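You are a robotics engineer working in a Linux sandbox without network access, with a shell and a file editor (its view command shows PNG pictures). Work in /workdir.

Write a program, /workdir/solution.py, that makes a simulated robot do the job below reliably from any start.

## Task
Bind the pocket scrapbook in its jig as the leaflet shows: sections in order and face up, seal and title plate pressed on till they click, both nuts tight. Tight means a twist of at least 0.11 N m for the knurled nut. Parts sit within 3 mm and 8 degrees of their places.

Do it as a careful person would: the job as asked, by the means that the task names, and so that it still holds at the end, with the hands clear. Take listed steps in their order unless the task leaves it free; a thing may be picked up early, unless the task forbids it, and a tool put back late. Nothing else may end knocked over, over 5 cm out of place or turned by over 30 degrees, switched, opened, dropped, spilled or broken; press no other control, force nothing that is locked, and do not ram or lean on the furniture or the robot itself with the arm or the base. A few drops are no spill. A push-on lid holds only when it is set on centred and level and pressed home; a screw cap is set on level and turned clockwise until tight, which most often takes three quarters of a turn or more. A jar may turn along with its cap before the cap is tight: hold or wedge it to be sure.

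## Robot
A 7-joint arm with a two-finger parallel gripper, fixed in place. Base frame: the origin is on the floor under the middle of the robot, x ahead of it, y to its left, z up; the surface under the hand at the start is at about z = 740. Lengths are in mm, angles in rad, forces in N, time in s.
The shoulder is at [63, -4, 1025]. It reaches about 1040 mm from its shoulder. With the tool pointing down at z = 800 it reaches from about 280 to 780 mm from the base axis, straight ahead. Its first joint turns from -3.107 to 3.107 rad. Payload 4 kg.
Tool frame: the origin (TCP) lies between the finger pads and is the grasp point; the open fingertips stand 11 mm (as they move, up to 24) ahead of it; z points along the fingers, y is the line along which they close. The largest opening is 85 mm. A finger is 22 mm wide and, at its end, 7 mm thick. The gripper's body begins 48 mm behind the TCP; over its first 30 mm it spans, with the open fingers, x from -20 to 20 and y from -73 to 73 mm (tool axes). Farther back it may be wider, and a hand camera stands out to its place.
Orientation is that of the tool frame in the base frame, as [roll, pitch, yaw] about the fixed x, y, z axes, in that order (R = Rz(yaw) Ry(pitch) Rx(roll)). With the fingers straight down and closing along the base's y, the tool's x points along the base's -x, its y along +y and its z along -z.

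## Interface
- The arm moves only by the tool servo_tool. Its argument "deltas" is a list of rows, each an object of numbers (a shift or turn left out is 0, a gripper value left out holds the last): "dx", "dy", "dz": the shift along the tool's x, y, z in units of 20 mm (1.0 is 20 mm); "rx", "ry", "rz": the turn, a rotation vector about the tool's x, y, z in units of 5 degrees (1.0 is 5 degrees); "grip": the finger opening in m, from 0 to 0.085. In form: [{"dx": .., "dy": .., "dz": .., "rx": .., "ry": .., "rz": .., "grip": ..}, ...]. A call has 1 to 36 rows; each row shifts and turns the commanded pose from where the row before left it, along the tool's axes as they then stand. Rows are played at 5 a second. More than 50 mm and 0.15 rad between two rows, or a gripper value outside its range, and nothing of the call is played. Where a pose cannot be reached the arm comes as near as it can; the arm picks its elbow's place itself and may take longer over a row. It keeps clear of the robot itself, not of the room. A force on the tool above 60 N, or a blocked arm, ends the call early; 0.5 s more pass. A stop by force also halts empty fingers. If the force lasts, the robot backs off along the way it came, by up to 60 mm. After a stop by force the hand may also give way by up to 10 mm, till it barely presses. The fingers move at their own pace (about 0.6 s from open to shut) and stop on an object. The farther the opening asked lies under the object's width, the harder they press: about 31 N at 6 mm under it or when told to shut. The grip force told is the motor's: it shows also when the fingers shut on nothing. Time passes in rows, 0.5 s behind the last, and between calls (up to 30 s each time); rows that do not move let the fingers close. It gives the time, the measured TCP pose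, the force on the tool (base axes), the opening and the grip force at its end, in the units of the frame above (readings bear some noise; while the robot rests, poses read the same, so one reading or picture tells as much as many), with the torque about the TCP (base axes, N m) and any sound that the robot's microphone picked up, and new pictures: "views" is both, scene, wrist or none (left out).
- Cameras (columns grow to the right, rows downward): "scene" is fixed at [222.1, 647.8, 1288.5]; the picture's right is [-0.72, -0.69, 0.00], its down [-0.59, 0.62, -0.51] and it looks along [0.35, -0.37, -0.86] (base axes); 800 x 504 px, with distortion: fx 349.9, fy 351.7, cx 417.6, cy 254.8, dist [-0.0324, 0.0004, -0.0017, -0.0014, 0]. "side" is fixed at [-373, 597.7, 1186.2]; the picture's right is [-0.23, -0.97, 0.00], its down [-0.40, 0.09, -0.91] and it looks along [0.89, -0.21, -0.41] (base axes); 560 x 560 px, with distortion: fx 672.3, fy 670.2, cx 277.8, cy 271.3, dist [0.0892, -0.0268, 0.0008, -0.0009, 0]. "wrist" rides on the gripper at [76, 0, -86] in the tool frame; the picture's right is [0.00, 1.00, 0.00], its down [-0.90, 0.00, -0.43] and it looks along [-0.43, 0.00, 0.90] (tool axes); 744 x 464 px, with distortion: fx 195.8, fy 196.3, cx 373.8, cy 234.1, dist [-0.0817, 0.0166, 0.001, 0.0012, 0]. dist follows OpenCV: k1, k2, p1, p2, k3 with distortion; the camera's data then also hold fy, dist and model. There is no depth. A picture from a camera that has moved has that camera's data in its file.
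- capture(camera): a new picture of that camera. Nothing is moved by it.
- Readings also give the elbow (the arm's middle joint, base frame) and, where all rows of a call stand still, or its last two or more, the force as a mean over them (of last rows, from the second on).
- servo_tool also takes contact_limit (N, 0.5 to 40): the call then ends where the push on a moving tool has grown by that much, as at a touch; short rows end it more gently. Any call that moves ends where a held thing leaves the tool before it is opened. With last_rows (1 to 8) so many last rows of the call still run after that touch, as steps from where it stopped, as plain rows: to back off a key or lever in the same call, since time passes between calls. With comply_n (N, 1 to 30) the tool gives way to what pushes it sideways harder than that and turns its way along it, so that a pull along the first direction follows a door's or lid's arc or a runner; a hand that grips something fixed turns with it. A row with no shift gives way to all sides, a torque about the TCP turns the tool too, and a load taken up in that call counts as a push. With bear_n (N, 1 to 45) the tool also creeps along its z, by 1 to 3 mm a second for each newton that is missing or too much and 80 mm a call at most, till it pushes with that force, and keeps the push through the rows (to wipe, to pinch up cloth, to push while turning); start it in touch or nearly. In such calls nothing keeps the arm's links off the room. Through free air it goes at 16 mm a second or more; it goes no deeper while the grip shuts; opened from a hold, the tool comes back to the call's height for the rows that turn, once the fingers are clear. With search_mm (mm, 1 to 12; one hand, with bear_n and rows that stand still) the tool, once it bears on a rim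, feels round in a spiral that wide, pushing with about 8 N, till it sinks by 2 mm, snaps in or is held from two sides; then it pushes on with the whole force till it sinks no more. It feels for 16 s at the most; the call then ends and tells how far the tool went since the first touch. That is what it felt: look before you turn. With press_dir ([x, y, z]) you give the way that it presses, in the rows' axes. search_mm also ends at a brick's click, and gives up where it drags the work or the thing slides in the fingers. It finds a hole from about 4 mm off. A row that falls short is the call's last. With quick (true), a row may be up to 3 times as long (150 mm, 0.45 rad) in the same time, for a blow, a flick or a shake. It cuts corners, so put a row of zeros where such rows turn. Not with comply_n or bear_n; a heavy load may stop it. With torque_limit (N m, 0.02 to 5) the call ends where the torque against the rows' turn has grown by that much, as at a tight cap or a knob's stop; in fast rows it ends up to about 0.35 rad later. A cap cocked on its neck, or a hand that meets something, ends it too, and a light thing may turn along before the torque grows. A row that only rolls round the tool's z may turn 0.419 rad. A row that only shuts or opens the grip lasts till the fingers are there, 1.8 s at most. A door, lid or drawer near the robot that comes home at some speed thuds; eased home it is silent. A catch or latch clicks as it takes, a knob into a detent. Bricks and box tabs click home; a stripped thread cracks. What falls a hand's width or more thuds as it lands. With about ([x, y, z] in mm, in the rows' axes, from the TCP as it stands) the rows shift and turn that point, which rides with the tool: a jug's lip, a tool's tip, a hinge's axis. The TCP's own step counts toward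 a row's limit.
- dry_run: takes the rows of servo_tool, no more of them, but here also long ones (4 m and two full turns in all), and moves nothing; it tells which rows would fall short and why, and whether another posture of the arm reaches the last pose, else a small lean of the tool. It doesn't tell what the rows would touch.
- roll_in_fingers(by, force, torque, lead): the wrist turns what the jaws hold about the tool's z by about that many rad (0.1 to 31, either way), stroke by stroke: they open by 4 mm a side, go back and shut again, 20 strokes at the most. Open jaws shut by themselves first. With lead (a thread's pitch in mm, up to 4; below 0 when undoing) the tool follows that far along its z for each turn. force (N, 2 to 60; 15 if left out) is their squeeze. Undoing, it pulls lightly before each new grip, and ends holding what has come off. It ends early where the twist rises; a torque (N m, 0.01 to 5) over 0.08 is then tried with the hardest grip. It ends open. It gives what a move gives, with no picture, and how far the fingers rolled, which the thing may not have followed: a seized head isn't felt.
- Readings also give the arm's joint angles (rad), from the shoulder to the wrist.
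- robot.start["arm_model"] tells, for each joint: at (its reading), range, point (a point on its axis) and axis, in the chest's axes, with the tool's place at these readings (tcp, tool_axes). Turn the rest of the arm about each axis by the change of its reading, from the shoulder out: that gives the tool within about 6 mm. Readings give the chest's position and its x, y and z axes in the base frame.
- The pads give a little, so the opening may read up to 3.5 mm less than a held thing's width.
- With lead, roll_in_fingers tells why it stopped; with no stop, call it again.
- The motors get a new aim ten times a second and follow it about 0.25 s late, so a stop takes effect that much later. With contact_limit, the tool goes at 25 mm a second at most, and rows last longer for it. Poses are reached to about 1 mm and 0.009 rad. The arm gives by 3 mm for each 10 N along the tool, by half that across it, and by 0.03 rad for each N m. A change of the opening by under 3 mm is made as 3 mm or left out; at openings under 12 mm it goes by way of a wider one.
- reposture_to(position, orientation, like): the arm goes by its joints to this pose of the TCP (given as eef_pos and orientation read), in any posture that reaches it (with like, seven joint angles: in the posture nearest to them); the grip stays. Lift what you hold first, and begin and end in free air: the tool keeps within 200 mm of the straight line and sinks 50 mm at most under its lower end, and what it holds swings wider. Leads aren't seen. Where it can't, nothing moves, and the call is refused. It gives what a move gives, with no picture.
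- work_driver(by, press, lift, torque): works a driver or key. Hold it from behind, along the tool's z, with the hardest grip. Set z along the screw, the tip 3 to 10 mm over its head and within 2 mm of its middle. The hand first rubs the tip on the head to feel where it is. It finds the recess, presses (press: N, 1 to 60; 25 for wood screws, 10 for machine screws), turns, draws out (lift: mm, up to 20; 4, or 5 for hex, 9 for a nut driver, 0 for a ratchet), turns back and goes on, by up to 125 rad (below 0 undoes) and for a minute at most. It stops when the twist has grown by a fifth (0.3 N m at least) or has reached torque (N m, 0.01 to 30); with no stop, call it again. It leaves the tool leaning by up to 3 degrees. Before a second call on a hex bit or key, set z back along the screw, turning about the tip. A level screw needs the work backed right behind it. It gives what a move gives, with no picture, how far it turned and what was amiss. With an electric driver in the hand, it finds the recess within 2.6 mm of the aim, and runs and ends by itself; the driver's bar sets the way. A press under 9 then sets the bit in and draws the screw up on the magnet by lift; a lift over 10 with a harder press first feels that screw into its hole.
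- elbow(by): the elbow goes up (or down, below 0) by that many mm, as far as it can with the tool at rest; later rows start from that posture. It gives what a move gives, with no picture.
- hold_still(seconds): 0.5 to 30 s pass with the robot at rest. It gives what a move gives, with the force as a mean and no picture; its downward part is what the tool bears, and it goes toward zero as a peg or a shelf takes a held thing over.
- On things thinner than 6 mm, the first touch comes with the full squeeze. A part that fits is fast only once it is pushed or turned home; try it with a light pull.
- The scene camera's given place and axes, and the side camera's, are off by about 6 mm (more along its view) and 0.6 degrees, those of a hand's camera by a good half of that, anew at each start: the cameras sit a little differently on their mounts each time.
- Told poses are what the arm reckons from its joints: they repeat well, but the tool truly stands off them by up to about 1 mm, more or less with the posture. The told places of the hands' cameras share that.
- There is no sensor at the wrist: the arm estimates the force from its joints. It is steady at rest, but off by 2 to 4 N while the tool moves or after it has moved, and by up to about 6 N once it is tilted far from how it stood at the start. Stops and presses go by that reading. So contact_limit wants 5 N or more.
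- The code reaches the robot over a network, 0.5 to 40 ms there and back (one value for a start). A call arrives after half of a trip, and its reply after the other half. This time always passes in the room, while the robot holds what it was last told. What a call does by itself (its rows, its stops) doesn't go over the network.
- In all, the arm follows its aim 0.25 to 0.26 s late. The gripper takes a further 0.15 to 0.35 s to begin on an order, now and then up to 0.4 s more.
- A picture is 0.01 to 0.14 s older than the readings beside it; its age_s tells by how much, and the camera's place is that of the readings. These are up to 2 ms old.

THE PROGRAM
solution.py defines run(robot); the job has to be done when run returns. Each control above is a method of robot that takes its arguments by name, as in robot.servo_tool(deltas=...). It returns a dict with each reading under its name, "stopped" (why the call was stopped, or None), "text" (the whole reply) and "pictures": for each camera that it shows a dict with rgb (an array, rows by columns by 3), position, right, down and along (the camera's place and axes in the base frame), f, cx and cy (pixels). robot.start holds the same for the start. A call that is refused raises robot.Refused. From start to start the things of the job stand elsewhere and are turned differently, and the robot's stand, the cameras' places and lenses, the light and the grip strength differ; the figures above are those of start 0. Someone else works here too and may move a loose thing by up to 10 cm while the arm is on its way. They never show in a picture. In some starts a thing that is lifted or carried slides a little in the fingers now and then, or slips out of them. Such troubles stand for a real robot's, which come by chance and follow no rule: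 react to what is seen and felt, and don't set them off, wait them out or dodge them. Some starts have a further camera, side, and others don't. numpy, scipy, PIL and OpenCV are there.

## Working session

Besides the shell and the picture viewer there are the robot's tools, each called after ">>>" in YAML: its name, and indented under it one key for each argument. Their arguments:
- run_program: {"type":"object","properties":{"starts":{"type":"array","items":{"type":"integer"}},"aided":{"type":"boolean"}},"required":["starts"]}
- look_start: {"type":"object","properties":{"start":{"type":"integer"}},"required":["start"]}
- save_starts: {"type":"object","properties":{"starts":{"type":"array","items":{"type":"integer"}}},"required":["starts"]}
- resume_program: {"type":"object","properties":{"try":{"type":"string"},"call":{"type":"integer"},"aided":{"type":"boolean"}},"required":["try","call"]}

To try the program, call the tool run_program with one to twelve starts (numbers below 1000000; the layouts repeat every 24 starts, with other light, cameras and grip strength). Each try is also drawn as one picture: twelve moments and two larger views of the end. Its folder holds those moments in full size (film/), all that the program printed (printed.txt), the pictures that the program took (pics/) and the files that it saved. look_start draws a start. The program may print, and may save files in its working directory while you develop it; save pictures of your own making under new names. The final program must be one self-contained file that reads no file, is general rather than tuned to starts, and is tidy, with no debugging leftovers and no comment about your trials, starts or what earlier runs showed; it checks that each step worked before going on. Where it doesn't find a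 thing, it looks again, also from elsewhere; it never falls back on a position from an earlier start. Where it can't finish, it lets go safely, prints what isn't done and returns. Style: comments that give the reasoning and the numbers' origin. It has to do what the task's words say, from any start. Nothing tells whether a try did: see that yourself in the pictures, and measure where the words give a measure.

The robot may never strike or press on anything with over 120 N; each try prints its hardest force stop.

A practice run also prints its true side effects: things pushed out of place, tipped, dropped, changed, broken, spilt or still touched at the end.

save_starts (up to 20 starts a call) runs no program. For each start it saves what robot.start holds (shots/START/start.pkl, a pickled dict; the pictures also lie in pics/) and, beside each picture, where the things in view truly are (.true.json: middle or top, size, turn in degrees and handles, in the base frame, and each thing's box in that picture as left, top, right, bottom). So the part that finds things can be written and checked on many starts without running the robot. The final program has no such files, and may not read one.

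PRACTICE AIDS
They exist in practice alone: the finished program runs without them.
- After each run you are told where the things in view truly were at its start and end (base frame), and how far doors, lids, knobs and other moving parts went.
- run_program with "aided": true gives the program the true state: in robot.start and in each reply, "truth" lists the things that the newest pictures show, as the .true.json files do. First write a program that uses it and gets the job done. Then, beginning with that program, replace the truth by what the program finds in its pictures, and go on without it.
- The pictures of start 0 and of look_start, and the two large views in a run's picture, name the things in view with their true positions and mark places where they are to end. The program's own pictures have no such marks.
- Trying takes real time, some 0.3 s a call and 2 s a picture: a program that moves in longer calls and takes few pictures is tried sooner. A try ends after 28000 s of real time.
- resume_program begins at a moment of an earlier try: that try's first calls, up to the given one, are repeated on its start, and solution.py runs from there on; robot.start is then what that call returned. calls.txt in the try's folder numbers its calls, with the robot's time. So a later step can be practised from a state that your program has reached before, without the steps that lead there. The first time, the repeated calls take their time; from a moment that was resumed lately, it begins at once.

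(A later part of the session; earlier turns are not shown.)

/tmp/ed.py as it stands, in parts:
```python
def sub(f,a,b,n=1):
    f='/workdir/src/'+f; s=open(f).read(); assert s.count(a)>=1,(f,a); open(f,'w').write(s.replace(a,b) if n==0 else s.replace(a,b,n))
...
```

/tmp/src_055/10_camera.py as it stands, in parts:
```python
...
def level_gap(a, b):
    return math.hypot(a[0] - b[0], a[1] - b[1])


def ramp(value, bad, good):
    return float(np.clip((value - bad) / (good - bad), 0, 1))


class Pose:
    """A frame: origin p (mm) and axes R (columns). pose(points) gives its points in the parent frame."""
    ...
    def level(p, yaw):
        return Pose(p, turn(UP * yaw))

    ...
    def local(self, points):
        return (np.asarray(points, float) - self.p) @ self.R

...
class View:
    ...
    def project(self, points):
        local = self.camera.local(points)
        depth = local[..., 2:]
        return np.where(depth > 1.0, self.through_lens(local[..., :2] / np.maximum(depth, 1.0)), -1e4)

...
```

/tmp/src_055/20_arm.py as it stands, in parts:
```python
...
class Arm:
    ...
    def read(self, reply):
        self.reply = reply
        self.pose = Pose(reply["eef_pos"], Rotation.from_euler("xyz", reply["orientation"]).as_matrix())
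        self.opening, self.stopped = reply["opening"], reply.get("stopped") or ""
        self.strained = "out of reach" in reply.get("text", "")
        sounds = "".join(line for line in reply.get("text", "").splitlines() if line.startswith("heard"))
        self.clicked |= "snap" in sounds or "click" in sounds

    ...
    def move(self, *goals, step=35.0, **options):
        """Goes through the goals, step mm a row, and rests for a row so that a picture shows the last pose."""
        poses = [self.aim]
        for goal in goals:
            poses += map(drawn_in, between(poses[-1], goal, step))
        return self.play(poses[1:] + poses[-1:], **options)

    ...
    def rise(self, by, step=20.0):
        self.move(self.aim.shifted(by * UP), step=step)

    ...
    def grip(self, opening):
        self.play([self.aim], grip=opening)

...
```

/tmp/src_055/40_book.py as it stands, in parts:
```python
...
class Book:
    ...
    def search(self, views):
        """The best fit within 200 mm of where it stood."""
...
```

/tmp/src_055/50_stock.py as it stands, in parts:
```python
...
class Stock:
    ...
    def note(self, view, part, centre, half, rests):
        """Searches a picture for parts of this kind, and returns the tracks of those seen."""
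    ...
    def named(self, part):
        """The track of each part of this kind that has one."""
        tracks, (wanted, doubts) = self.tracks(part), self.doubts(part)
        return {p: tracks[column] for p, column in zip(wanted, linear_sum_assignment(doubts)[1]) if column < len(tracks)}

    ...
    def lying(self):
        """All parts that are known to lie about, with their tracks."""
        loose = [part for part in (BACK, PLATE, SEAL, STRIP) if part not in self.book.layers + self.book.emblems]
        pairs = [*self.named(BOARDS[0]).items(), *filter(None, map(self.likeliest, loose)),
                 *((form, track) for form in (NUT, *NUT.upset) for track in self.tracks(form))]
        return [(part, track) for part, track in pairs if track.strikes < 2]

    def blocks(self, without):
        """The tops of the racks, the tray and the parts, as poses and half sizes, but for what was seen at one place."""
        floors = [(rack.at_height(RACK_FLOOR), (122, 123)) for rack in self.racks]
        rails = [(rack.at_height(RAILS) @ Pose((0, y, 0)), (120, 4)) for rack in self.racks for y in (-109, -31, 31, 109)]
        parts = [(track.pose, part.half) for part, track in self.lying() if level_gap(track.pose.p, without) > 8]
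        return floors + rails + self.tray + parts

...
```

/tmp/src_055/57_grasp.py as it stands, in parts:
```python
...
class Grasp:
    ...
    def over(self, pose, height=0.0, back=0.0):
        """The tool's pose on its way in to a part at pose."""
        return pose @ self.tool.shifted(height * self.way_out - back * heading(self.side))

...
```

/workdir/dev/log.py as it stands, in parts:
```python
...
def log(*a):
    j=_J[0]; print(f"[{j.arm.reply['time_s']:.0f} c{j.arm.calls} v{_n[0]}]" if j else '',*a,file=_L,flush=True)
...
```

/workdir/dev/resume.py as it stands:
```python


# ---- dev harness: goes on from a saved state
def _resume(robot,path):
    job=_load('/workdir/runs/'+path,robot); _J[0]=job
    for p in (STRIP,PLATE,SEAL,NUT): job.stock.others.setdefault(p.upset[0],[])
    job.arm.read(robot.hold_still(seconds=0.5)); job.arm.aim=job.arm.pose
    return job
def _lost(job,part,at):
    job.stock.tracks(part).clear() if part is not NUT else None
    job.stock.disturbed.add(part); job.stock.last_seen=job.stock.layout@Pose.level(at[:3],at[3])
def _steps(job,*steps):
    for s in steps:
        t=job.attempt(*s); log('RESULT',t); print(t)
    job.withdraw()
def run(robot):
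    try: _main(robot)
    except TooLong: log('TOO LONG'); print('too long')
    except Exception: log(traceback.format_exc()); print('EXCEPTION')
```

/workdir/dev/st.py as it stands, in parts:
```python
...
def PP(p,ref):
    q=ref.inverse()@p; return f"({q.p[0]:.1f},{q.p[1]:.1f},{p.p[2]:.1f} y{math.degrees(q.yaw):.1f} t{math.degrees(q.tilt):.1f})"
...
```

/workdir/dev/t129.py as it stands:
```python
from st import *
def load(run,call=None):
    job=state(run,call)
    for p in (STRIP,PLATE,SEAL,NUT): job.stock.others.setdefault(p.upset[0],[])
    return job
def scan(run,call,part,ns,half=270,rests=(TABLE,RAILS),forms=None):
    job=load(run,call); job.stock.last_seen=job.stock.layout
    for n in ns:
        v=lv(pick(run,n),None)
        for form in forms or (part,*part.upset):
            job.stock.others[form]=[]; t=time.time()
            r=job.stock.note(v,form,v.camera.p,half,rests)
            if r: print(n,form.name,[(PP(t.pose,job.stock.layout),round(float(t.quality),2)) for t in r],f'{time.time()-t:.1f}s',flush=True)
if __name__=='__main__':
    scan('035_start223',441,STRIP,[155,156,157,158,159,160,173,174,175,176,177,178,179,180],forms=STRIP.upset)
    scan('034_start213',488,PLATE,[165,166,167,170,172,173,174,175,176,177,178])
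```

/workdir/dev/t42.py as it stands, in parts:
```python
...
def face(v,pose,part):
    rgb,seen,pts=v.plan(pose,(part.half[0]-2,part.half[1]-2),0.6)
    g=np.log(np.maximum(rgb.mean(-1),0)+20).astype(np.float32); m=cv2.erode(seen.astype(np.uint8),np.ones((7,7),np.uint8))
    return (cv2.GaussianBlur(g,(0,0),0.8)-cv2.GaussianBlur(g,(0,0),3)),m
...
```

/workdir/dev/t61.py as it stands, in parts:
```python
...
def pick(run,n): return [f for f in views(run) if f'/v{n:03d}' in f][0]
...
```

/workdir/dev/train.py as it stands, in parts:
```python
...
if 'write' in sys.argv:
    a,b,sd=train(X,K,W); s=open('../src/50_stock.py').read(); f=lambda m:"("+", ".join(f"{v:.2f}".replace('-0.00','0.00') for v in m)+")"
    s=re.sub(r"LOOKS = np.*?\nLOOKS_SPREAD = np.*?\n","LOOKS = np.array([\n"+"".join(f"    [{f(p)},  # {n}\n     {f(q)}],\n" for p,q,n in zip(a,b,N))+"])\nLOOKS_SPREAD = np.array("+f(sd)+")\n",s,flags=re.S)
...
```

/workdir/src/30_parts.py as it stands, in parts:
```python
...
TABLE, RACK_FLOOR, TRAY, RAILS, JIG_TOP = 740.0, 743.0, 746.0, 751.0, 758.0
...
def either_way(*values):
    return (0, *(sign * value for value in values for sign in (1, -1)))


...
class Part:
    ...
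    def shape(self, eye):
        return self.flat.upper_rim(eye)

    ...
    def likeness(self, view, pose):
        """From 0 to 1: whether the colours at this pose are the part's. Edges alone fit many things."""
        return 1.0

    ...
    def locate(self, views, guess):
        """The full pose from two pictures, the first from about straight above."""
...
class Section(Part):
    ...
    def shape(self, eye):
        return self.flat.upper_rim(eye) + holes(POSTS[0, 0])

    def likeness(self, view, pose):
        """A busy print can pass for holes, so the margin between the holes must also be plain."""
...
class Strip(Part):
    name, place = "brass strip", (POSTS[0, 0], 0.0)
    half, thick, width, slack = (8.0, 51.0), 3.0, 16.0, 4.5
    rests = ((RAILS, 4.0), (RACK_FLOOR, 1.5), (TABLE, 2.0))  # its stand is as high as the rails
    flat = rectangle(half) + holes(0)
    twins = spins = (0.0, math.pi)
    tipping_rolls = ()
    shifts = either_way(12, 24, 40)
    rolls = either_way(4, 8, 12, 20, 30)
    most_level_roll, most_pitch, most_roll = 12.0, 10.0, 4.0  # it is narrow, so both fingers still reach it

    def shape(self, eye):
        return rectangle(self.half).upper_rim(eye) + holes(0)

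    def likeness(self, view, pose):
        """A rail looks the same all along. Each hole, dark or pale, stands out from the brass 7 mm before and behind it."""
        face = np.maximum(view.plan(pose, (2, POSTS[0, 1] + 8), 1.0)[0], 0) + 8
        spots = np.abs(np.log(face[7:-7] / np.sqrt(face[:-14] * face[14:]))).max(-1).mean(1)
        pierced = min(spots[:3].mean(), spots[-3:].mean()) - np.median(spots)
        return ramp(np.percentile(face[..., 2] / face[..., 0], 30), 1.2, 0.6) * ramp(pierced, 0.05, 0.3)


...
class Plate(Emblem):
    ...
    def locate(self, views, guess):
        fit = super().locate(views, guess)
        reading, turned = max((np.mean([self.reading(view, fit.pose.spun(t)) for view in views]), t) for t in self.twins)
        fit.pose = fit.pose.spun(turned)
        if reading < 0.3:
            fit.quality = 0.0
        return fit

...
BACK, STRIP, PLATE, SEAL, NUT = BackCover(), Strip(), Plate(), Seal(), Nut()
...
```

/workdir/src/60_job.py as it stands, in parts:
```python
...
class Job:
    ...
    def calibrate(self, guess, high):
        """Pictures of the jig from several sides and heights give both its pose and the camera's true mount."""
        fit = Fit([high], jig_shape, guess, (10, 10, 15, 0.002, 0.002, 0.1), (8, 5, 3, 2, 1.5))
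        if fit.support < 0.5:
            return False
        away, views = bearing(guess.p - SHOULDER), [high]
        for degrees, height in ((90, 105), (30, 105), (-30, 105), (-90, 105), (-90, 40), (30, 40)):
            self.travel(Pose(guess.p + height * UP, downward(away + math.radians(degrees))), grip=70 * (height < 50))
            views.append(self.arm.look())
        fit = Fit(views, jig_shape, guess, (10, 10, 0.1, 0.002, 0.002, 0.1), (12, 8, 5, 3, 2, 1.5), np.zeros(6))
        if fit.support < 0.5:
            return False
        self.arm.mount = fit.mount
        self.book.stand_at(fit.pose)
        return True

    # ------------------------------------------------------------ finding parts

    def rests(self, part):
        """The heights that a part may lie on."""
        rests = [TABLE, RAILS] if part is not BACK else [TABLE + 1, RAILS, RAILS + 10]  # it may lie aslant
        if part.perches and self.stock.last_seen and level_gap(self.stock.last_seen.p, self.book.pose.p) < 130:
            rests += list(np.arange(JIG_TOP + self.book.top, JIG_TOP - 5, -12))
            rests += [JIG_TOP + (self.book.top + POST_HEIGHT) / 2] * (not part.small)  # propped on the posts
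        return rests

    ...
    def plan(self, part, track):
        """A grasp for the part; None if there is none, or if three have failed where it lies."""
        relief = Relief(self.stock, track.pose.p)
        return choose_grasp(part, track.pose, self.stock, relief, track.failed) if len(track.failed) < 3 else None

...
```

```bash
cd /workdir; python - <<'E'
import sys; sys.path.insert(0,'/tmp')
from ed import *
sub('30_parts.py',"""        return ramp(np.percentile(face[..., 2] / face[..., 0], 30), 1.2, 0.6) * ramp(pierced, 0.05, 0.3)
""","""        green, blue = np.percentile(face[..., 1:] / face[..., :1], 30, axis=(0, 1))  # the cover's spine is green
        return ramp(blue, 1.2, 0.6) * ramp(green, 1.2, 1.05) * ramp(pierced, 0.05, 0.3)
""")
sub('60_job.py',"""                return True
            arm.grip(grasp.opening)
        arm.move(grasp.over(track.pose, 40), step=15)
""","""                return True
            arm.grip(grasp.opening)
            self.stock.disturbed.add(grasp.part)  # it may have rolled over between the jaws
        arm.move(grasp.over(track.pose, 40), step=15)
""")
sub('50_stock.py',"""        \"\"\"The tops of the racks, the tray and the parts, as poses and half sizes, but for what was seen at one place.\"\"\"
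""","""        \"\"\"The tops of the racks, stands and parts, as poses and half sizes, but for the part seen at one place.\"\"\"
""")
sub('50_stock.py',"""        parts = [(track.pose, part.half) for part, track in self.lying() if level_gap(track.pose.p, without) > 8]
""","""        if STRIP not in self.disturbed:  # it is laid out on two rails that are wider than itself
            rails += [(track.pose @ Pose((0, y, -STRIP.thick)), (15, 4))
                      for track in self.named(STRIP).values() for y in (-23.5, 23.5)]
        parts = [(track.pose, part.half) for part, track in self.lying() if level_gap(track.pose.p, without) > 8]
""")
sub('30_parts.py',"    shifts = either_way(12, 24, 40)\n    rolls = either_way(4, 8, 12, 20, 30)","    shifts = either_way(6, 12, 24, 41)\n    rolls = either_way(4, 8, 12, 20, 30)")
E
grep -n "most_shift" src/*.py; grep -n "def box_height" -A12 src/*.py; bash dev/build.sh dev/log.py; cd dev; cat > t150.py <<'E'
from t129 import *
run='056_start250'
scan(run,457,STRIP,[155,156,157,158,159,160,161,163,164,165,167],half=130)
job=load(run,457); job.stock.last_seen=job.book.pose
for n in (164,165,167,171):
    v=lv(pick(run,n),None); job.stock.others[STRIP]=[]
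    r=job.stock.note(v,STRIP,job.book.pose.p,130,job.rests(STRIP))
    print(n,[(PP(t.pose,job.stock.layout),round(float(t.quality),2)) for t in r])
job=load(run,457)
v=lv(pick(run,156),None); job.stock.others[STRIP]=[]
r=job.stock.note(v,STRIP,v.camera.p,130,[RAILS]); t=r[0]
t.pose=STRIP.locate([v,lv(pick(run,157),None)],t.pose).pose
g=job.plan(STRIP,t); print(PP(t.pose,job.stock.layout), g.side, g.tool.p, g.cover, g.opening, np.degrees(g.tool.tilt), g.upright)
E
python t150.py
```

```text
src/30_parts.py:93:    most_shift = 12.0  # the gripper's links are 40 mm wide, and have to go between the posts
src/57_grasp.py:90:        self.upright = abs(pitch) <= part.most_pitch and abs(roll) <= part.most_roll and abs(shift) <= part.most_shift
src/10_camera.py:111:def box_height(pose, half, points):
src/10_camera.py-112-    """The height of a box's top face, which lies at pose, over or under each point; 0 beside it."""
src/10_camera.py-113-    heights = points[:, 2] - pose.local(points)[:, 2] / max(pose.R[2, 2], 0.1)
src/10_camera.py-114-    return heights * (np.abs(pose.local(np.c_[points[:, :2], heights])[:, :2]) < half).all(1)
src/10_camera.py-115-
src/10_camera.py-116-
src/10_camera.py-117-def hand_hulls(opening):
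src/10_camera.py-118-    """Convex pieces that cover the gripper, in the tool frame: body, then pad, back and links of each finger."""
src/10_camera.py-119-    tip, half = fingertip(opening), opening / 2
src/10_camera.py-120-    hulls = [np.vstack([box_corners((-16, 16), (-35, 35), (-49,)), box_corners((-38, 38), (-45, 45), (-75, -100))])]
src/10_camera.py-121-    for side in (-1, 1):
src/10_camera.py-122-        def span(x, inner, outer, *zs):
src/10_camera.py-123-            return box_corners((-x, x), (side * inner, side * outer), zs)
2686 solution.py
155 brass strip [('(25.7,160.1,752.1 y-74.8 t0.8)', 0.93)] 1.2s
155 brass strip on its edge [('(27.3,154.5,757.8 y-83.1 t0.0)', 0.77)] 3.2s
156 brass strip [('(25.5,159.6,753.2 y-74.9 t0.9)', 0.85)] 1.2s
156 brass strip on its edge [('(22.1,168.0,752.9 y-76.2 t0.0)', 0.68), ('(27.3,151.0,754.7 y-72.0 t0.0)', 0.61), ('(132.9,98.2,756.1 y-89.5 t0.0)', 0.46)] 3.1s
157 brass strip [('(26.1,160.1,755.9 y-74.8 t0.2)', 0.93)] 1.2s
157 brass strip on its edge [('(27.6,154.5,757.3 y-73.2 t0.0)', 0.75), ('(27.9,154.8,769.6 y-75.1 t0.0)', 0.66), ('(23.9,165.6,758.0 y-77.8 t0.0)', 0.54), ('(130.9,102.6,766.5 y-89.4 t0.0)', 0.53)] 3.1s
159 brass strip on its edge [('(24.7,172.6,743.8 y-73.4 t0.0)', 0.5)] 3.2s
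160 brass strip on its edge [('(23.4,171.6,751.9 y-73.8 t0.0)', 0.43)] 3.1s
163 brass strip on its edge [('(24.5,173.6,756.0 y-74.4 t0.0)', 0.69)] 3.2s
164 brass strip on its edge [('(24.1,173.9,751.0 y-74.5 t0.0)', 0.65)] 3.2s
167 brass strip on its edge [('(-87.3,21.2,756.6 y-0.5 t0.0)', 0.49)] 3.1s
164 [('(-49.7,47.9,812.1 y-1.4 t0.3)', 0.72), ('(-47.3,45.2,829.9 y-1.5 t1.7)', 0.68)]
165 [('(-50.6,47.8,819.7 y-1.0 t4.7)', 0.57)]
167 [('(-49.6,48.5,833.6 y-1.4 t16.3)', 0.74)]
171 [('(-48.4,49.6,826.0 y-1.2 t0.5)', 0.81), ('(-47.9,60.8,827.3 y-1.6 t1.0)', 0.55)]
(25.4,159.7,754.2 y-74.9 t0.0) 1.5707963267948966 [-0.   -6.7  16.77] 7.931771639004286 25 3.0000000000000444 True
```

```bash
cd /workdir/dev; cat > t151.py <<'E'
from t129 import *
import cv2
run='056_start250'
job=load(run,457); job.stock.last_seen=job.book.pose
print(PP(job.book.pose,job.stock.layout), job.book.top)
out=[]
for n in (164,167,171):
    v=lv(pick(run,n),None); job.stock.others[STRIP]=[]
    r=job.stock.note(v,STRIP,job.book.pose.p,130,job.rests(STRIP))
    t=max(r,key=lambda t:t.quality)
    face = np.maximum(v.plan(t.pose, (2, 43), 1.0)[0], 0) + 8
    print(n,np.percentile(face[..., 1:] / face[..., :1], 30, axis=(0, 1)), face.mean((0,1)), STRIP.likeness(v,t.pose), job.book.pose.local(t.pose.p))
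    im=np.clip(v.rgb,0,255).astype(np.uint8)[...,::-1].copy()
    px=v.project(t.pose(np.array([(-8,-51,0),(8,-51,0),(8,51,0),(-8,51,0.)])))
    px=np.array(px[0] if isinstance(px,tuple) else px)[:,:2]
    c=px.mean(0).astype(int); im=cv2.resize(im,None,fx=3,fy=3,interpolation=cv2.INTER_CUBIC)
    cv2.polylines(im,[(px*3+1).astype(np.int32)],True,(255,0,255),1)
    im=np.pad(im,((300,300),(300,300),(0,0)))
    out.append(im[c[1]*3:c[1]*3+600,c[0]*3+50:c[0]*3+550])
cv2.imwrite('/workdir/view/a.png',np.hstack(out))
E
python t151.py; grep -n "def ramp" -A4 ../src/*.py;  grep -n "def familiar" -A10 ../src/*.py; sed -n 84,146p ../src/30_parts.py
```

```text
(-30.5,46.6,758.0 y-2.1 t0.0) 50.0
164 [0.92 0.61] [37.23 31.5  17.7 ] 0.9750478267669678 [-19.32   0.54  54.12]
167 [0.95 0.65] [36.02 31.11 18.71] 0.9095207452774048 [-19.2    1.14  75.64]
171 [0.92 0.61] [36.92 31.47 18.14] 0.9870796203613281 [-18.     2.32  68.  ]
../src/10_camera.py:39:def ramp(value, bad, good):
../src/10_camera.py-40-    return float(np.clip((value - bad) / (good - bad), 0, 1))
../src/10_camera.py-41-
../src/10_camera.py-42-
../src/10_camera.py-43-class Pose:
../src/30_parts.py:47:def familiar(fit):
../src/30_parts.py-48-    """Glare or shade may hide the colours of a part that was seen there before, so its edges alone count nearly as much."""
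../src/30_parts.py-49-    fit.quality = max(fit.quality, fit.outlined - 0.2)
../src/30_parts.py-50-    return fit
../src/30_parts.py-51-
../src/30_parts.py-52-
../src/30_parts.py-53-def hole_contrast(view, pose, x, y):
../src/30_parts.py-54-    """A hole's colour against the face round it, as a logarithm."""
../src/30_parts.py-55-    hole, face = (view.colours(pose, circle((x, y, 0), radius, 2)) for radius in (1.0, 5.3))
../src/30_parts.py-56-    return np.log(hole.mean(0) / np.median(face, 0))
../src/30_parts.py-57-
    grip_at = (0.0, 0.0)
    width = 0.0  # between the jaws
    slack = 7.0  # between each open jaw and the part
    tips = -4.5  # the fingertips' height over the part's underside, where there is room for that
    stands = 0.0  # what stands up from its top face
    shifts = (0.0,)  # of the grip along the jaws
    rolls = (0.0,)  # degrees by which the jaws may stand askew to the part's sides
    most_level_roll = 4.0  # for a part that lies level; one finger then stands 4 mm lower on a board than the other
    most_pitch, most_roll = 6.0, 2.0  # degrees that the hand may lean when it sets the part in the book
    most_shift = 12.0  # the gripper's links are 40 mm wide, and have to go between the posts

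    @property
    def small(self):
        """One picture tells neither the distance nor the tilt of a small part."""
        return max(self.half) < 20

    @property
    def spacing(self):
        """Sightings nearer together than this are of the same thing."""
        return max(min(self.half), 6.0)

    def shape(self, eye):
        return self.flat.upper_rim(eye)

    def shapes(self):
        return [self.shape]

    def tint(self, view):
        return view

    def likeness(self, view, pose):
        """From 0 to 1: whether the colours at this pose are the part's. Edges alone fit many things."""
        return 1.0

    def fit(self, views, guess, sigma, reaches=(5, 3, 2, 1.5)):
        tinted = [self.tint(view) for view in views]
        fit = max((Fit(tinted, shape, guess, sigma, reaches) for shape in self.shapes()), key=lambda fit: fit.support)
        fit.outlined = fit.support * min(1.0, fit.shown / 0.8)
        fit.quality = fit.outlined * max(self.likeness(view, fit.pose) for view in views)
        return fit

    def match(self, views, guess):
        return best(self.fit(views, guess.spun(flip), FLAT if self.small else LYING) for flip in self.flips)

    def hinged(self, pose):
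        """Poses that keep one edge where pose has it, and swing the opposite one up or down."""
        for axis, angles in ((0, self.tipping_rolls), (1, (0.15, 0.3, 0.45))):
            for way, angle in itertools.product((-1, 1), either_way(*angles)[1:]):
                edge = way * self.half[axis] * heading(axis * math.pi / 2)
                yield pose @ swing(edge, angle * heading((1 - axis) * math.pi / 2))

    def aslant(self, views, pose):
        """The best fit of a part that leans on something, from a level pose that has caught some of its edges."""
        return best(self.fit(views, guess.spun(flip), ASKEW) for guess in self.hinged(pose) for flip in self.flips)

    def distinct(self, fits, eye):
        """The best fit in each direction from the eye, best first."""
        kept = []
        for fit in sorted(fits, key=lambda fit: -fit.quality):
            if all(level_gap(fit.pose.along_sight(eye, k.pose.p[2]).p, k.pose.p) > self.spacing for k in kept):
                kept.append(fit)
        return kept
```

View /workdir/view/a.png

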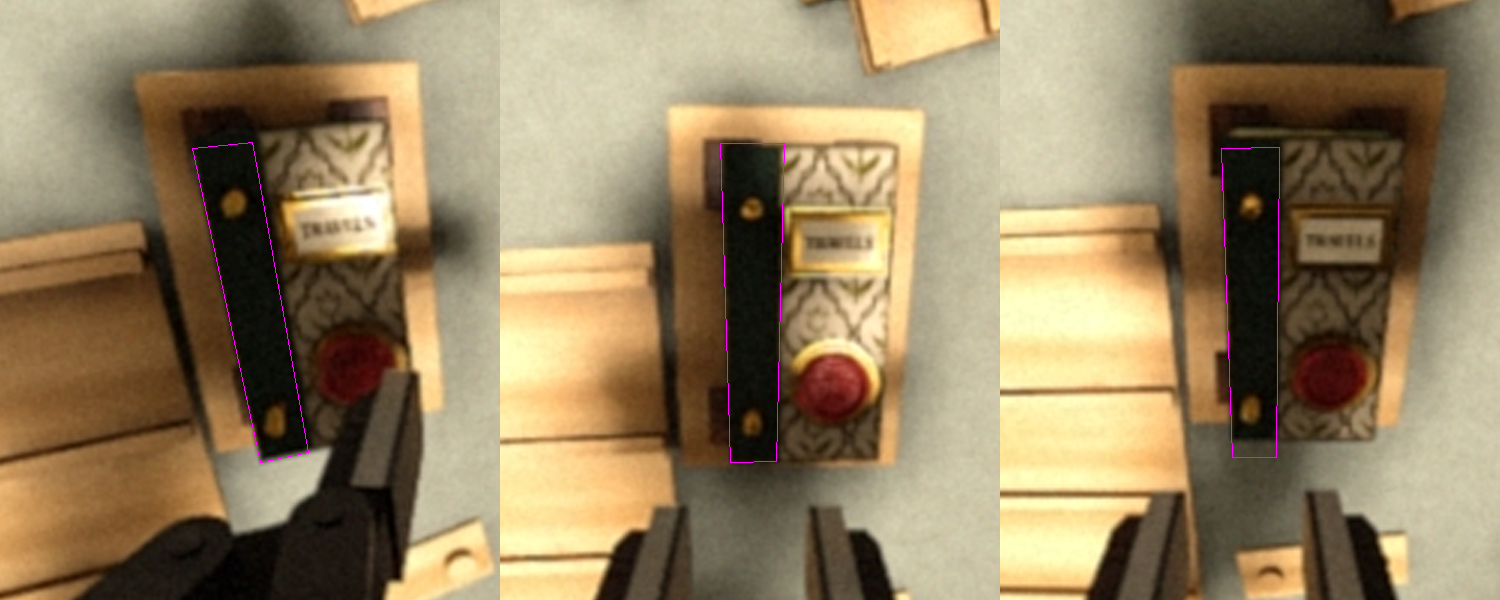

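```bash
cd /workdir/dev; cat > t152.py <<'E'
from t129 import *
import re,glob,os
def meas(v,pose):
    face = np.maximum(v.plan(pose, (2, 43), 1.0)[0], 0) + 8
    s=np.log(face[7:-7] / np.sqrt(face[:-14] * face[14:]))
    e=np.r_[s[:3],s[-3:]].mean((0,1))
    return np.round(e,2), round(float(min(e[0],e[0]-e[2])),2), np.round(np.median(face,(0,1)))
run='056_start250'
job=load(run,457); job.stock.last_seen=job.book.pose
for n in (164,165,167,171,175):
    v=lv(pick(run,n),None); job.stock.others[STRIP]=[]
    for t in job.stock.note(v,STRIP,job.book.pose.p,130,job.rests(STRIP)): print('false',n,round(t.quality,2),*meas(v,t.pose))
for d in sorted(glob.glob('/workdir/runs/05[356]_*'))[::2]:
    run=os.path.basename(d); L=open(d+'/log.txt').read()
    m=re.search(r'\[\d+ c(\d+) v(\d+)\] == thread brass strip.*?\[\d+ c\d+ v(\d+)\]   locate',L,re.S)
    if not m: continue
    job=load(run,int(m[1]))
    for n in (int(m[3])-2,int(m[3])-1):
        v=lv(pick(run,n),None); job.stock.others[STRIP]=[]
        for t in job.stock.note(v,STRIP,v.camera.p,130,[RAILS])[:1]: print(run,n,round(t.quality,2),*meas(v,t.pose))
E
python t152.py 2>&1 | cut -c1-150
```

```text
false 164 0.72 [1.51 1.19 0.65] 0.85 [21. 23. 16.]
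false 164 0.68 [-1.29 -1.1  -0.94] -1.29 [22. 23. 17.]
false 165 0.57 [1.06 0.82 0.55] 0.51 [70. 73. 54.]
false 167 0.74 [1.51 1.17 0.61] 0.9 [24. 25. 18.]
false 171 0.81 [1.09 0.8  0.41] 0.67 [23. 24. 17.]
false 171 0.55 [-0.62 -0.54 -0.34] -0.62 [23. 24. 17.]
false 175 0.83 [1.55 1.24 0.74] 0.81 [25. 26. 19.]
053_start228 157 0.86 [-1.02 -1.12 -0.93] -1.02 [82. 52. 16.]
053_start228 158 0.85 [-1.27 -1.34 -1.1 ] -1.27 [123.  85.  26.]
053_start230 146 0.91 [-1.56 -1.67 -1.2 ] -1.56 [119.  85.  27.]
053_start230 147 0.92 [-1.48 -1.48 -1.31] -1.48 [166. 126.  45.]
053_start232 148 0.92 [-1.94 -2.22 -1.62] -1.94 [182. 136.  55.]
053_start232 149 0.93 [-1.39 -1.44 -0.94] -1.39 [163. 122.  44.]
053_start234 168 0.86 [-1.23 -1.39 -0.6 ] -1.23 [89. 53. 16.]
053_start234 169 0.88 [-1.5  -1.59 -0.7 ] -1.5 [101.  62.  18.]
053_start236 147 0.79 [-1.18 -1.23 -0.72] -1.18 [71. 50. 16.]
053_start236 148 0.85 [-0.96 -0.93 -0.42] -0.96 [83. 57. 18.]
053_start238 152 0.85 [-1.58 -1.6  -0.95] -1.58 [82. 58. 19.]
053_start238 153 0.89 [-1.7  -1.73 -0.9 ] -1.7 [75. 50. 17.]
055_start240 147 0.93 [-1.58 -1.92 -1.69] -1.58 [161. 121.  48.]
055_start240 148 0.95 [-1.49 -1.57 -1.1 ] -1.49 [128.  92.  33.]
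055_start242 228 0.91 [-1.73 -1.82 -1.27] -1.73 [161. 121.  45.]
055_start242 229 0.92 [-1.59 -1.64 -1.24] -1.59 [164. 125.  47.]
055_start244 151 0.98 [-1.36 -1.63 -1.64] -1.36 [150. 112.  47.]
055_start244 152 0.92 [-1.46 -1.57 -0.96] -1.46 [106.  76.  25.]
055_start246 162 0.88 [-1.26 -1.43 -1.34] -1.26 [140. 109.  45.]
055_start246 163 0.85 [-1.05 -1.03 -0.63] -1.05 [110.  81.  29.]
055_start248 159 0.87 [-0.78 -0.86 -0.91] -0.78 [129.  93.  35.]
055_start248 160 0.81 [-1.09 -1.07 -0.84] -1.09 [101.  71.  21.]
056_start249 147 0.82 [-1.24 -1.29 -1.04] -1.24 [84. 58. 19.]
056_start249 148 0.87 [-1.3  -1.34 -0.87] -1.3 [102.  72.  25.]
056_start252 155 0.77 [-0.89 -0.77 -0.2 ] -0.89 [55. 34. 12.]
056_start252 156 0.84 [-1.26 -1.32 -0.82] -1.26 [69. 44. 15.]
056_start254 144 0.88 [-1.41 -1.46 -1.02] -1.41 [87. 59. 18.]
056_start254 145 0.84 [-1.52 -1.64 -1.44] -1.52 [176. 132.  48.]
056_start256 150 0.94 [-1.45 -1.53 -1.44] -1.45 [160. 122.  44.]
056_start256 151 0.86 [-1.46 -1.57 -1.35] -1.46 [171. 130.  48.]
056_start258 150 0.85 [-1.14 -1.35 -0.78] -1.14 [92. 62. 19.]
056_start258 151 0.85 [-1.3  -1.42 -0.71] -1.3 [86. 58. 19.]
056_start260 149 0.8 [-1.21 -1.25 -0.81] -1.21 [60. 38. 14.]
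056_start260 150 0.87 [-1.01 -0.94 -0.5 ] -1.01 [67. 42. 14.]
```

```bash
cd /workdir; python - <<'E'
import sys; sys.path.insert(0,'/tmp')
from ed import *
sub('30_parts.py',"""        green, blue = np.percentile(face[..., 1:] / face[..., :1], 30, axis=(0, 1))  # the cover's spine is green
        return ramp(blue, 1.2, 0.6) * ramp(green, 1.2, 1.05) * ramp(pierced, 0.05, 0.3)
""","""        # The cover's dark green spine has the same shape. Brass is redder than that, unless it is burnt out.
        red, green, _ = np.median(face, (0, 1))
        brassy = max(ramp(green / red, 1.0, 0.85), ramp(red, 150, 230))
        return brassy * ramp(np.percentile(face[..., 2] / face[..., 0], 30), 1.2, 0.6) * ramp(pierced, 0.05, 0.3)
""")
E
cat > /tmp/m.py <<'E'
def _main(robot):
    job=_resume(robot,'056_start250/state457.pkl')
    job.stock.disturbed.add(STRIP); job.stock.last_seen=job.stock.layout@Pose.level((25.4,159.7,-4),math.radians(-75))
    job.arm.rise(60)
    _steps(job,(job.thread,STRIP),(job.screw_on_nut,),(job.screw_on_nut,))
E
bash dev/build.sh dev/log.py; cd dev; python t150.py | tail -5; cd ..; bash dev/build.sh dev/log.py dev/resume.py /tmp/m.py
```

```text
2688 solution.py
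164 []
165 []
167 []
171 []
(25.4,159.7,754.2 y-74.9 t0.0) 1.5707963267948966 [-0.   -6.7  16.77] 7.931771639004286 25 3.0000000000000444 True
2712 solution.py
```

>>> resume_program:
  try: "056_start250"
  call: 476

```text
start 250: the program ran to its end; ended at 1438 s after 354 calls; force stops 0; side effects: none; picture: runs/057_start250/film.png
truly, at the start (base frame, mm): binding jig middle [562.0, 244.0, 751.0], turned -45.0 degrees; back cover middle [251.0, 477.0, 772.0], turned 146.0 degrees; road map section middle [753.0, 126.0, 753.0], turned -46.0 degrees; marbled section middle [264.0, 372.0, 753.0], turned -44.0 degrees; ledger section middle [655.0, 26.0, 753.0], turned -42.0 degrees; bus ticket section middle [488.0, 346.0, 753.0], turned -46.0 degrees; postage section middle [815.0, 64.0, 753.0], turned -46.0 degrees; music section middle [327.0, 310.0, 753.0], turned -44.0 degrees; blue patterned section middle [690.0, 187.0, 753.0], turned -42.0 degrees; moth section middle [363.0, 471.0, 753.0], turned -46.0 degrees; dictionary section middle [717.0, -36.0, 753.0], turned -46.0 degrees; shell section middle [426.0, 409.0, 753.0], turned -44.0 degrees; front cover middle [592.0, 87.0, 753.0], turned -44.0 degrees; brass spine strip middle [693.0, 338.0, 752.0], turned 60.0 degrees; bee seal medallion middle [429.0, 176.0, 754.0], turned -37.0 degrees; title plate middle [480.0, 138.0, 753.0], turned -37.0 degrees
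truly, at the end (base frame, mm): binding jig middle [572.0, 298.0, 751.0], turned -48.0 degrees; back cover middle [572.0, 298.0, 789.0], turned -47.0 degrees; road map section middle [572.0, 298.0, 763.0], turned -47.0 degrees; marbled section middle [572.0, 297.0, 768.0], turned -47.0 degrees; ledger section middle [572.0, 298.0, 772.0], turned -47.0 degrees; bus ticket section middle [571.0, 298.0, 777.0], turned -47.0 degrees; postage section middle [572.0, 297.0, 781.0], turned -47.0 degrees; music section middle [572.0, 297.0, 785.0], turned -47.0 degrees; blue patterned section middle [572.0, 298.0, 790.0], turned -47.0 degrees; moth section middle [572.0, 298.0, 794.0], turned -48.0 degrees; dictionary section middle [572.0, 298.0, 799.0], turned -47.0 degrees; shell section middle [572.0, 298.0, 803.0], turned -48.0 degrees; front cover middle [571.0, 297.0, 808.0], turned -48.0 degrees; brass spine strip middle [558.0, 311.0, 810.0], turned 132.0 degrees; bee seal medallion middle [559.0, 275.0, 812.0], turned -49.0 degrees; title plate middle [595.0, 307.0, 811.0], turned -48.0 degrees
None
None
None
```

```bash
cd /workdir; cut -c1-190 runs/057_start250/log.txt | head -130
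```

```text
[609 c459 v0] == thread brass strip cpu 1
[614 c463 v2]   bookfit 2 [0.19 0.33] 0.7 sup 0.68 shown 0.97
[616 c465 v3]   note brass strip []
[616 c465 v3]   note brass strip on its edge [('(10.9,174.1,775.4 y-77.2 t0.0)', 0.65)]
[629 c467 v4]   note brass strip on its edge [('(29.5,174.8,775.5 y-74.6 t0.0)', 0.68), ('(7.1,174.7,775.2 y-74.5 t0.0)', 0.65)]
[632 c469 v5]   note brass strip on its edge [('(30.7,177.0,775.0 y-75.4 t0.0)', 0.68)]
[635 c471 v6]   locate q 0.42 (31.5,181.4,774.6 y-74.7 t0.0) from (30.7,177.0,775.0 y-75.4 t0.0)
[636 c472 v6]  grasp brass strip (31.5,181.4,774.6 y-74.7 t0.0) side 90 lean [-0. 10.] roll -58 cover 8.4 open 15 at [0. 2.] doubt 6.4
[642 c476 v6]   grip -7 0.0 [1.3, -0.3, -1.7]
[643 c477 v6]   grip 15 14.7 [1.4, -0.2, -2.0]
[647 c481 v7]   note brass strip on its edge [('(33.7,182.5,771.5 y-74.2 t0.0)', 0.68), ('(3.5,52.2,779.3 y-1.8 t0.0)', 0.5)]
[650 c483 v8]   locate q 0.64 (30.5,182.5,758.8 y-72.9 t0.0) from (33.7,182.5,771.5 y-74.2 t0.0)
[651 c484 v8]  grasp brass strip (30.5,182.5,758.8 y-72.9 t0.0) side 90 lean [0. 6.] roll -58 cover 7.9 open 15 at [ -0. -23.] doubt 6.4
[654 c486 v8]   feel reach_down True above goal 8.1 side [-0.09  0.62] F [-1.9, -0.2, 1.3]
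[656 c488 v8]   grip -7 0.0 [-2.0, 0.0, 0.1]
[658 c489 v8]   grip 15 14.7 [-1.3, -0.2, 0.8]
[662 c493 v9]   note brass strip on its edge []
[666 c496 v10]   note brass strip on its edge []
[673 c498 v11]   note brass strip on its edge []
[676 c500 v12]   note brass strip on its edge []
[682 c502 v13]   note brass strip on its edge []
[688 c504 v14]   note brass strip on its edge []
[692 c506 v15]   note brass strip [('(20.8,182.1,742.6 y-74.7 t0.6)', 0.91), ('(24.6,180.7,760.3 y-74.7 t18.2)', 0.6), ('(2.6,168.7,787.0 y-74.4 t0.4)', 0.53)]
[692 c506 v15]   note brass strip on its edge []
[703 c508 v16]   note brass strip [('(20.7,182.3,742.6 y-74.5 t0.8)', 0.98), ('(29.5,185.7,735.0 y-73.0 t14.8)', 0.68)]
[706 c510 v17]   locate q 0.92 (20.5,182.4,743.0 y-74.4 t0.0) from (20.7,182.3,742.6 y-74.5 t0.8)
[710 c512 v17]  grasp brass strip (20.5,182.4,743.0 y-74.4 t0.0) side 90 lean [0. 6.] roll -59 cover 2.3 open 25 at [ -0. -11.] doubt 0.5
[713 c514 v17]   feel reach_down True above goal 18.0 side [-0.66  0.96] F [-0.7, -1.4, 0.6]
[713 c514 v17]   reach_down False (20.5,182.4,743.0 y-74.4 t0.0) over goal 9.7
[717 c518 v18]   note brass strip [('(20.3,182.2,742.4 y-74.4 t0.1)', 0.98)]
[719 c520 v19]   locate q 0.93 (20.5,182.1,742.9 y-74.4 t0.0) from (20.3,182.2,742.4 y-74.4 t0.1)
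[720 c521 v19]  grasp brass strip (20.5,182.1,742.9 y-74.4 t0.0) side 90 lean [-0. 10.] roll -58 cover 1.9 open 25 at [0. 8.] doubt 0.5
[724 c523 v19]   feel reach_down True above goal 11.3 side [-0.33  0.57] F [-1.0, 0.0, 0.4]
[724 c523 v19]   reach_down False (20.5,182.1,742.9 y-74.4 t0.0) over goal 3.0
[733 c527 v20]   note brass strip [('(20.3,182.4,742.5 y-74.4 t0.7)', 0.98)]
[735 c529 v21]   locate q 0.89 (19.9,182.1,743.0 y-74.4 t0.0) from (20.3,182.4,742.5 y-74.4 t0.7)
[736 c530 v21]  grasp brass strip (19.9,182.1,743.0 y-74.4 t0.0) side -90 lean [ 0. -6.] roll 120 cover 2.2 open 21 at [  0. -11.] doubt 0.5
[739 c532 v21]   feel reach_down True above goal 18.4 side [-1.05  0.96] F [0.4, -1.2, -0.7]
[739 c532 v21]   reach_down False (19.9,182.1,743.0 y-74.4 t0.0) over goal 10.2
[746 c536 v22]   note brass strip [('(20.5,182.6,742.2 y-74.6 t0.3)', 0.98)]
[748 c538 v23]   locate q 0.92 (20.6,182.6,742.9 y-74.5 t0.0) from (20.5,182.6,742.2 y-74.6 t0.3)
[748 c538 v23]  DRAG brass strip (20.6,182.6,742.9 y-74.5 t0.0)
[756 c541 v23]   feel drag True above goal 11.9 side [ 0.86 -0.04] F [0.1, 0.4, -1.9]
[758 c542 v23]   wiped [-12.35 -21.74   0.  ] (27.4,166.6,769.0 y74.4 t20.9) [4.8, 4.4, 7.3]
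[764 c546 v24]   note brass strip [('(25.9,166.9,742.4 y-75.3 t0.2)', 0.94), ('(43.8,171.6,741.0 y-75.3 t0.3)', 0.64)]
[767 c549 v25]   note brass strip [('(25.7,166.7,742.4 y-75.4 t0.5)', 0.95)]
[769 c551 v26]   locate q 0.89 (25.8,166.9,743.0 y-75.4 t0.0) from (25.7,166.7,742.4 y-75.4 t0.5)
[771 c552 v26]  grasp brass strip (25.8,166.9,743.0 y-75.4 t0.0) side 90 lean [0. 3.] roll -60 cover 2.3 open 25 at [ -0. -11.] doubt 1.1
[773 c554 v26]   feel reach_down True above goal 18.0 side [-0.32  0.46] F [-1.6, -1.1, 2.1]
[773 c554 v26]   reach_down False (25.8,166.9,743.0 y-75.4 t0.0) over goal 9.7
[778 c558 v27]   note brass strip [('(25.9,167.0,742.7 y-75.3 t0.6)', 0.95)]
[781 c560 v28]   locate q 0.91 (25.9,167.0,743.0 y-75.4 t0.0) from (25.9,167.0,742.7 y-75.3 t0.6)
[783 c561 v28]  grasp brass strip (25.9,167.0,743.0 y-75.4 t0.0) side 90 lean [0. 3.] roll -59 cover 2.4 open 21 at [0. 1.] doubt 1.1
[786 c563 v28]   feel reach_down True above goal 11.3 side [-0.61  0.14] F [-0.6, 0.2, 1.3]
[786 c563 v28]   reach_down False (25.9,167.0,743.0 y-75.4 t0.0) over goal 3.2
[790 c567 v29]   note brass strip [('(26.0,167.0,743.3 y-75.6 t0.2)', 0.95)]
[792 c569 v30]   locate q 0.9 (25.8,167.1,743.1 y-75.7 t0.0) from (26.0,167.0,743.3 y-75.6 t0.2)
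[794 c570 v30]  grasp brass strip (25.8,167.1,743.1 y-75.7 t0.0) side 90 lean [0. 6.] roll -58 cover 2.3 open 25 at [ 0. 13.] doubt 1.1
[797 c572 v30]   feel reach_down True above goal 16.2 side [-0.29  0.7 ] F [0.1, -1.0, 2.8]
[797 c572 v30]   reach_down False (25.8,167.1,743.1 y-75.7 t0.0) over goal 7.9
[798 c573 v30] SETBACK the fingers don't get round the brass strip
[798 c573 v30]  recover NoneType (34.3,169.1,805.3 y14.3 t5.9) 24.8
[805 c578 v32]   bookfit 2 [-0.12  0.07] -0.1 sup 0.71 shown 0.97
[807 c580 v33]   note brass strip [('(25.9,167.5,742.8 y-75.9 t0.2)', 0.95)]
[810 c582 v34]   locate q 0.89 (26.0,167.6,743.0 y-75.8 t0.0) from (25.9,167.5,742.8 y-75.9 t0.2)
[810 c582 v34]  DRAG brass strip (26.0,167.6,743.0 y-75.8 t0.0)
[817 c585 v34]   feel drag True above goal 11.6 side [0.69 0.56] F [0.8, -0.1, 0.7]
[819 c586 v34]   wiped [-12.83 -21.45   0.  ] (32.2,152.4,766.9 y73.7 t21.3) [5.5, 5.3, 5.6]
[824 c590 v35]   note brass strip [('(27.5,165.5,743.0 y-78.6 t0.6)', 0.97)]
[829 c592 v36]   note brass strip [('(27.8,165.3,742.2 y-79.0 t0.8)', 0.97), ('(18.6,163.6,736.9 y-79.0 t9.0)', 0.68)]
[831 c594 v37]   locate q 0.92 (27.7,165.4,743.1 y-79.0 t0.0) from (27.8,165.3,742.2 y-79.0 t0.8)
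[832 c595 v37]  grasp brass strip (27.7,165.4,743.1 y-79.0 t0.0) side 90 lean [0. 3.] roll -63 cover 2.5 open 25 at [ -0. -11.] doubt 0.7
[836 c598 v37]   feel reach_down True above goal 17.9 side [-0.49  0.14] F [-0.1, -0.1, 0.5]
[836 c598 v37]   reach_down False (27.7,165.4,743.1 y-79.0 t0.0) over goal 9.6
[840 c602 v38]   note brass strip [('(27.4,165.5,742.4 y-78.9 t0.1)', 0.97)]
[842 c604 v39]   locate q 0.92 (27.5,165.4,743.0 y-79.0 t0.0) from (27.4,165.5,742.4 y-78.9 t0.1)
[844 c605 v39]  grasp brass strip (27.5,165.4,743.0 y-79.0 t0.0) side 90 lean [0. 3.] roll -62 cover 2.4 open 21 at [0. 1.] doubt 0.7
[846 c607 v39]   feel reach_down True above goal 18.2 side [-0.41  0.49] F [-2.6, -0.6, 2.5]
[846 c607 v39]   reach_down False (27.5,165.4,743.0 y-79.0 t0.0) over goal 10.1
[851 c611 v40]   note brass strip [('(27.5,165.6,741.7 y-78.9 t0.9)', 0.97), ('(18.4,164.0,737.9 y-78.9 t8.6)', 0.68)]
[853 c613 v41]   locate q 0.9 (27.7,165.6,742.9 y-78.9 t0.0) from (27.5,165.6,741.7 y-78.9 t0.9)
[854 c614 v41]  grasp brass strip (27.7,165.6,742.9 y-78.9 t0.0) side 90 lean [0. 6.] roll -61 cover 2.1 open 25 at [ 0. 13.] doubt 0.7
[858 c616 v41]   feel reach_down True above goal 10.9 side [-0.01  0.65] F [0.6, -2.5, 0.5]
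[858 c616 v41]   reach_down False (27.7,165.6,742.9 y-78.9 t0.0) over goal 2.6
[864 c620 v42]   note brass strip [('(27.5,167.0,743.0 y-80.0 t0.1)', 0.97)]
[866 c622 v43]   locate q 0.95 (27.4,167.0,743.0 y-80.0 t0.0) from (27.5,167.0,743.0 y-80.0 t0.1)
[866 c622 v43]  DRAG brass strip (27.4,167.0,743.0 y-80.0 t0.0)
[874 c625 v43]   feel drag True above goal 11.7 side [ 0.4 -0. ] F [0.0, -0.7, 2.2]
[875 c626 v43]   wiped [ 20.43 -14.41   0.  ] (49.8,176.0,768.7 y73.4 t20.5) [-1.3, -0.1, 8.3]
[882 c630 v44]   note brass strip [('(46.8,173.4,743.1 y-80.0 t0.1)', 0.95)]
[886 c633 v45]   note brass strip [('(46.8,173.4,743.1 y-80.0 t0.1)', 0.95)]
[888 c635 v46]   note brass strip [('(47.0,173.0,741.6 y-80.2 t0.5)', 0.95)]
[890 c637 v47]   locate q 0.89 (47.1,173.2,743.1 y-80.1 t0.0) from (47.0,173.0,741.6 y-80.2 t0.5)
[892 c638 v47]  grasp brass strip (47.1,173.2,743.1 y-80.1 t0.0) side 90 lean [0. 6.] roll -63 cover 2.3 open 25 at [ -0. -11.] doubt 11.0
[895 c640 v47]   feel reach_down True above goal 7.1 side [-0.16  0.17] F [-0.4, -0.7, 2.1]
[896 c641 v47]   reach_down True (47.1,173.2,743.1 y-80.1 t0.0) over goal -1.2
[897 c642 v47]   grip 6 16.0 [0.2, -0.4, 0.9]
[897 c643 v48]   hold [ 0.17 -0.48  0.5 ] [0.02 0.05 0.36] sup 0.93 0.93 op 16.0
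[899 c645 v49]   bookfit 1 [-1.84 -2.53] -1.7 sup 0.65 shown 0.1
[906 c647 v50]   hold MOVED [-0.81  0.58  1.37] [0.43 0.06 0.36] sup 0.7 0.89 op 16.0
[906 c647 v50]   bookfit 1 [-0.54 -1.4 ] -0.6 sup 0.77 shown 0.43
[909 c649 v50]   feel slide_on False above goal 0.1 side [-0.09  0.13] F [0.4, -0.1, -0.3]
[909 c650 v51]   hold [-0.81  0.58  1.37] [0.43 0.06 0.36] sup 0.64 0.75 op 16.0
[909 c650 v51]   bookfit 1 [-0.31 -0.42] -0.4 sup 0.72 shown 0.46
[911 c651 v51]   feel slide_on False above goal 0.8 side [-0.19  0.43] F [-0.4, 0.2, -0.2]
[914 c656 v53]   on_book [-1.08 -1.12  0.76] [ 0.03  0.65 -1.01] sup 0.7 q 0.7
[914 c656 v53] RESULT None
[914 c656 v53] == screw_on_nut cpu 68
[914 c656 v53]   bookfit 2 [-1.07 -1.65] -1.1 sup 0.68 shown 0.93
[916 c658 v54]   note nut [('(-184.4,164.2,750.5 y45.1 t0.0)', 0.75), ('(-96.3,176.8,750.5 y45.1 t0.0)', 0.71)]
[921 c660 v55]   note nut [('(-96.6,177.4,750.5 y45.1 t0.0)', 0.86), ('(-185.1,164.0,750.4 y45.1 t0.0)', 0.75)]
[928 c663 v56]   note nut [('(-184.2,164.5,750.4 y45.1 t0.0)', 0.8), ('(-96.0,177.0,750.4 y45.1 t0.0)', 0.86)]
[930 c665 v57]   locate q 0.74 (-95.9,177.0,750.5 y45.2 t0.0) from (-96.0,177.0,750.4 y45.1 t0.0)
[931 c666 v57]  grasp nut (-95.9,177.0,750.5 y45.2 t0.0) side 315 lean [0. 0.] roll -83 cover 9.0 open 30 at [0. 0.] doubt 2.8
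[934 c668 v57]   feel reach_down True above goal 8.6 side [0.13 0.3 ] F [-1.0, -2.6, 0.7]
[935 c669 v57]   reach_down True (-95.9,177.0,750.2 y45.2 t0.0) over goal 0.0
[936 c670 v57]   grip 6 14.7 [-1.0, -1.5, -0.3]
[936 c671 v58]   hold [ 0.13 -0.13  0.18] [-0.1  -0.23  0.05] seen [-0.98  0.03  0.25] sup 0.94 0.88 op 14.7
[938 c673 v59]   bookfit 1 [ 0.12 -1.65] -0.0 sup 0.64 shown 0.5
[944 c675 v60]   hold [ 0.13 -0.13  0.18] [-0.1  -0.23  0.05] seen [-0.98  0.03  0.25] sup 0.46 0.43 op 14.7
[944 c675 v60]   bookfit 1 [ 0.15 -0.73] 0.1 sup 0.82 shown 0.41
[949 c679 v60]   offer (0, 0, 0) (-49.1,80.9,854.6 y72.1 t0.6) goal (-48.9,81.1,836.6 y72.3 t0.2)
[952 c681 v60]   feel set_nut True above goal 10.0 side [-0.11 -0.11] F [-0.3, -1.4, 0.8]
[957 c685 v60]   feel set_nut True above goal 5.1 side [ 0.01 -0.52] F [-0.5, -0.5, 1.3]
[958 c686 v60]   bear 8 (-48.6,80.8,841.6 y72.5 t0.2) [-3.0, -1.9, 8.3] False
[1001 c691 v60]   roll (-47.5,81.8,839.5 y-78.3 t0.2) [-0.01, 0.1, -0.07] op 24.8 sw 0.35 j7 -2.484 ['fingers rolled: 10.001', 'strokes: 4']
[1048 c697 v60]   roll (-47.5,81.1,841.1 y-77.8 t0.2) [0.29, 0.0, -0.01] op 24.0 sw 0.37 j7 -2.459 ['fingers rolled: 10.001', 'strokes: 4']
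[1050 c699 v60]   elbow 0.37
[1098 c705 v60]   roll (-49.0,81.9,841.6 y-77.8 t0.4) [0.06, 0.12, -0.06] op 24.0 sw 0.34 j7 -2.484 ['fingers rolled: 10.001', 'strokes: 4']
[1148 c710 v60] STOP the twist at the wrist rose to the torque asked for (-47.8,81.1,841.2 y32.1 t0.5) [0.0, 1.0, -0.7] 24.3
```

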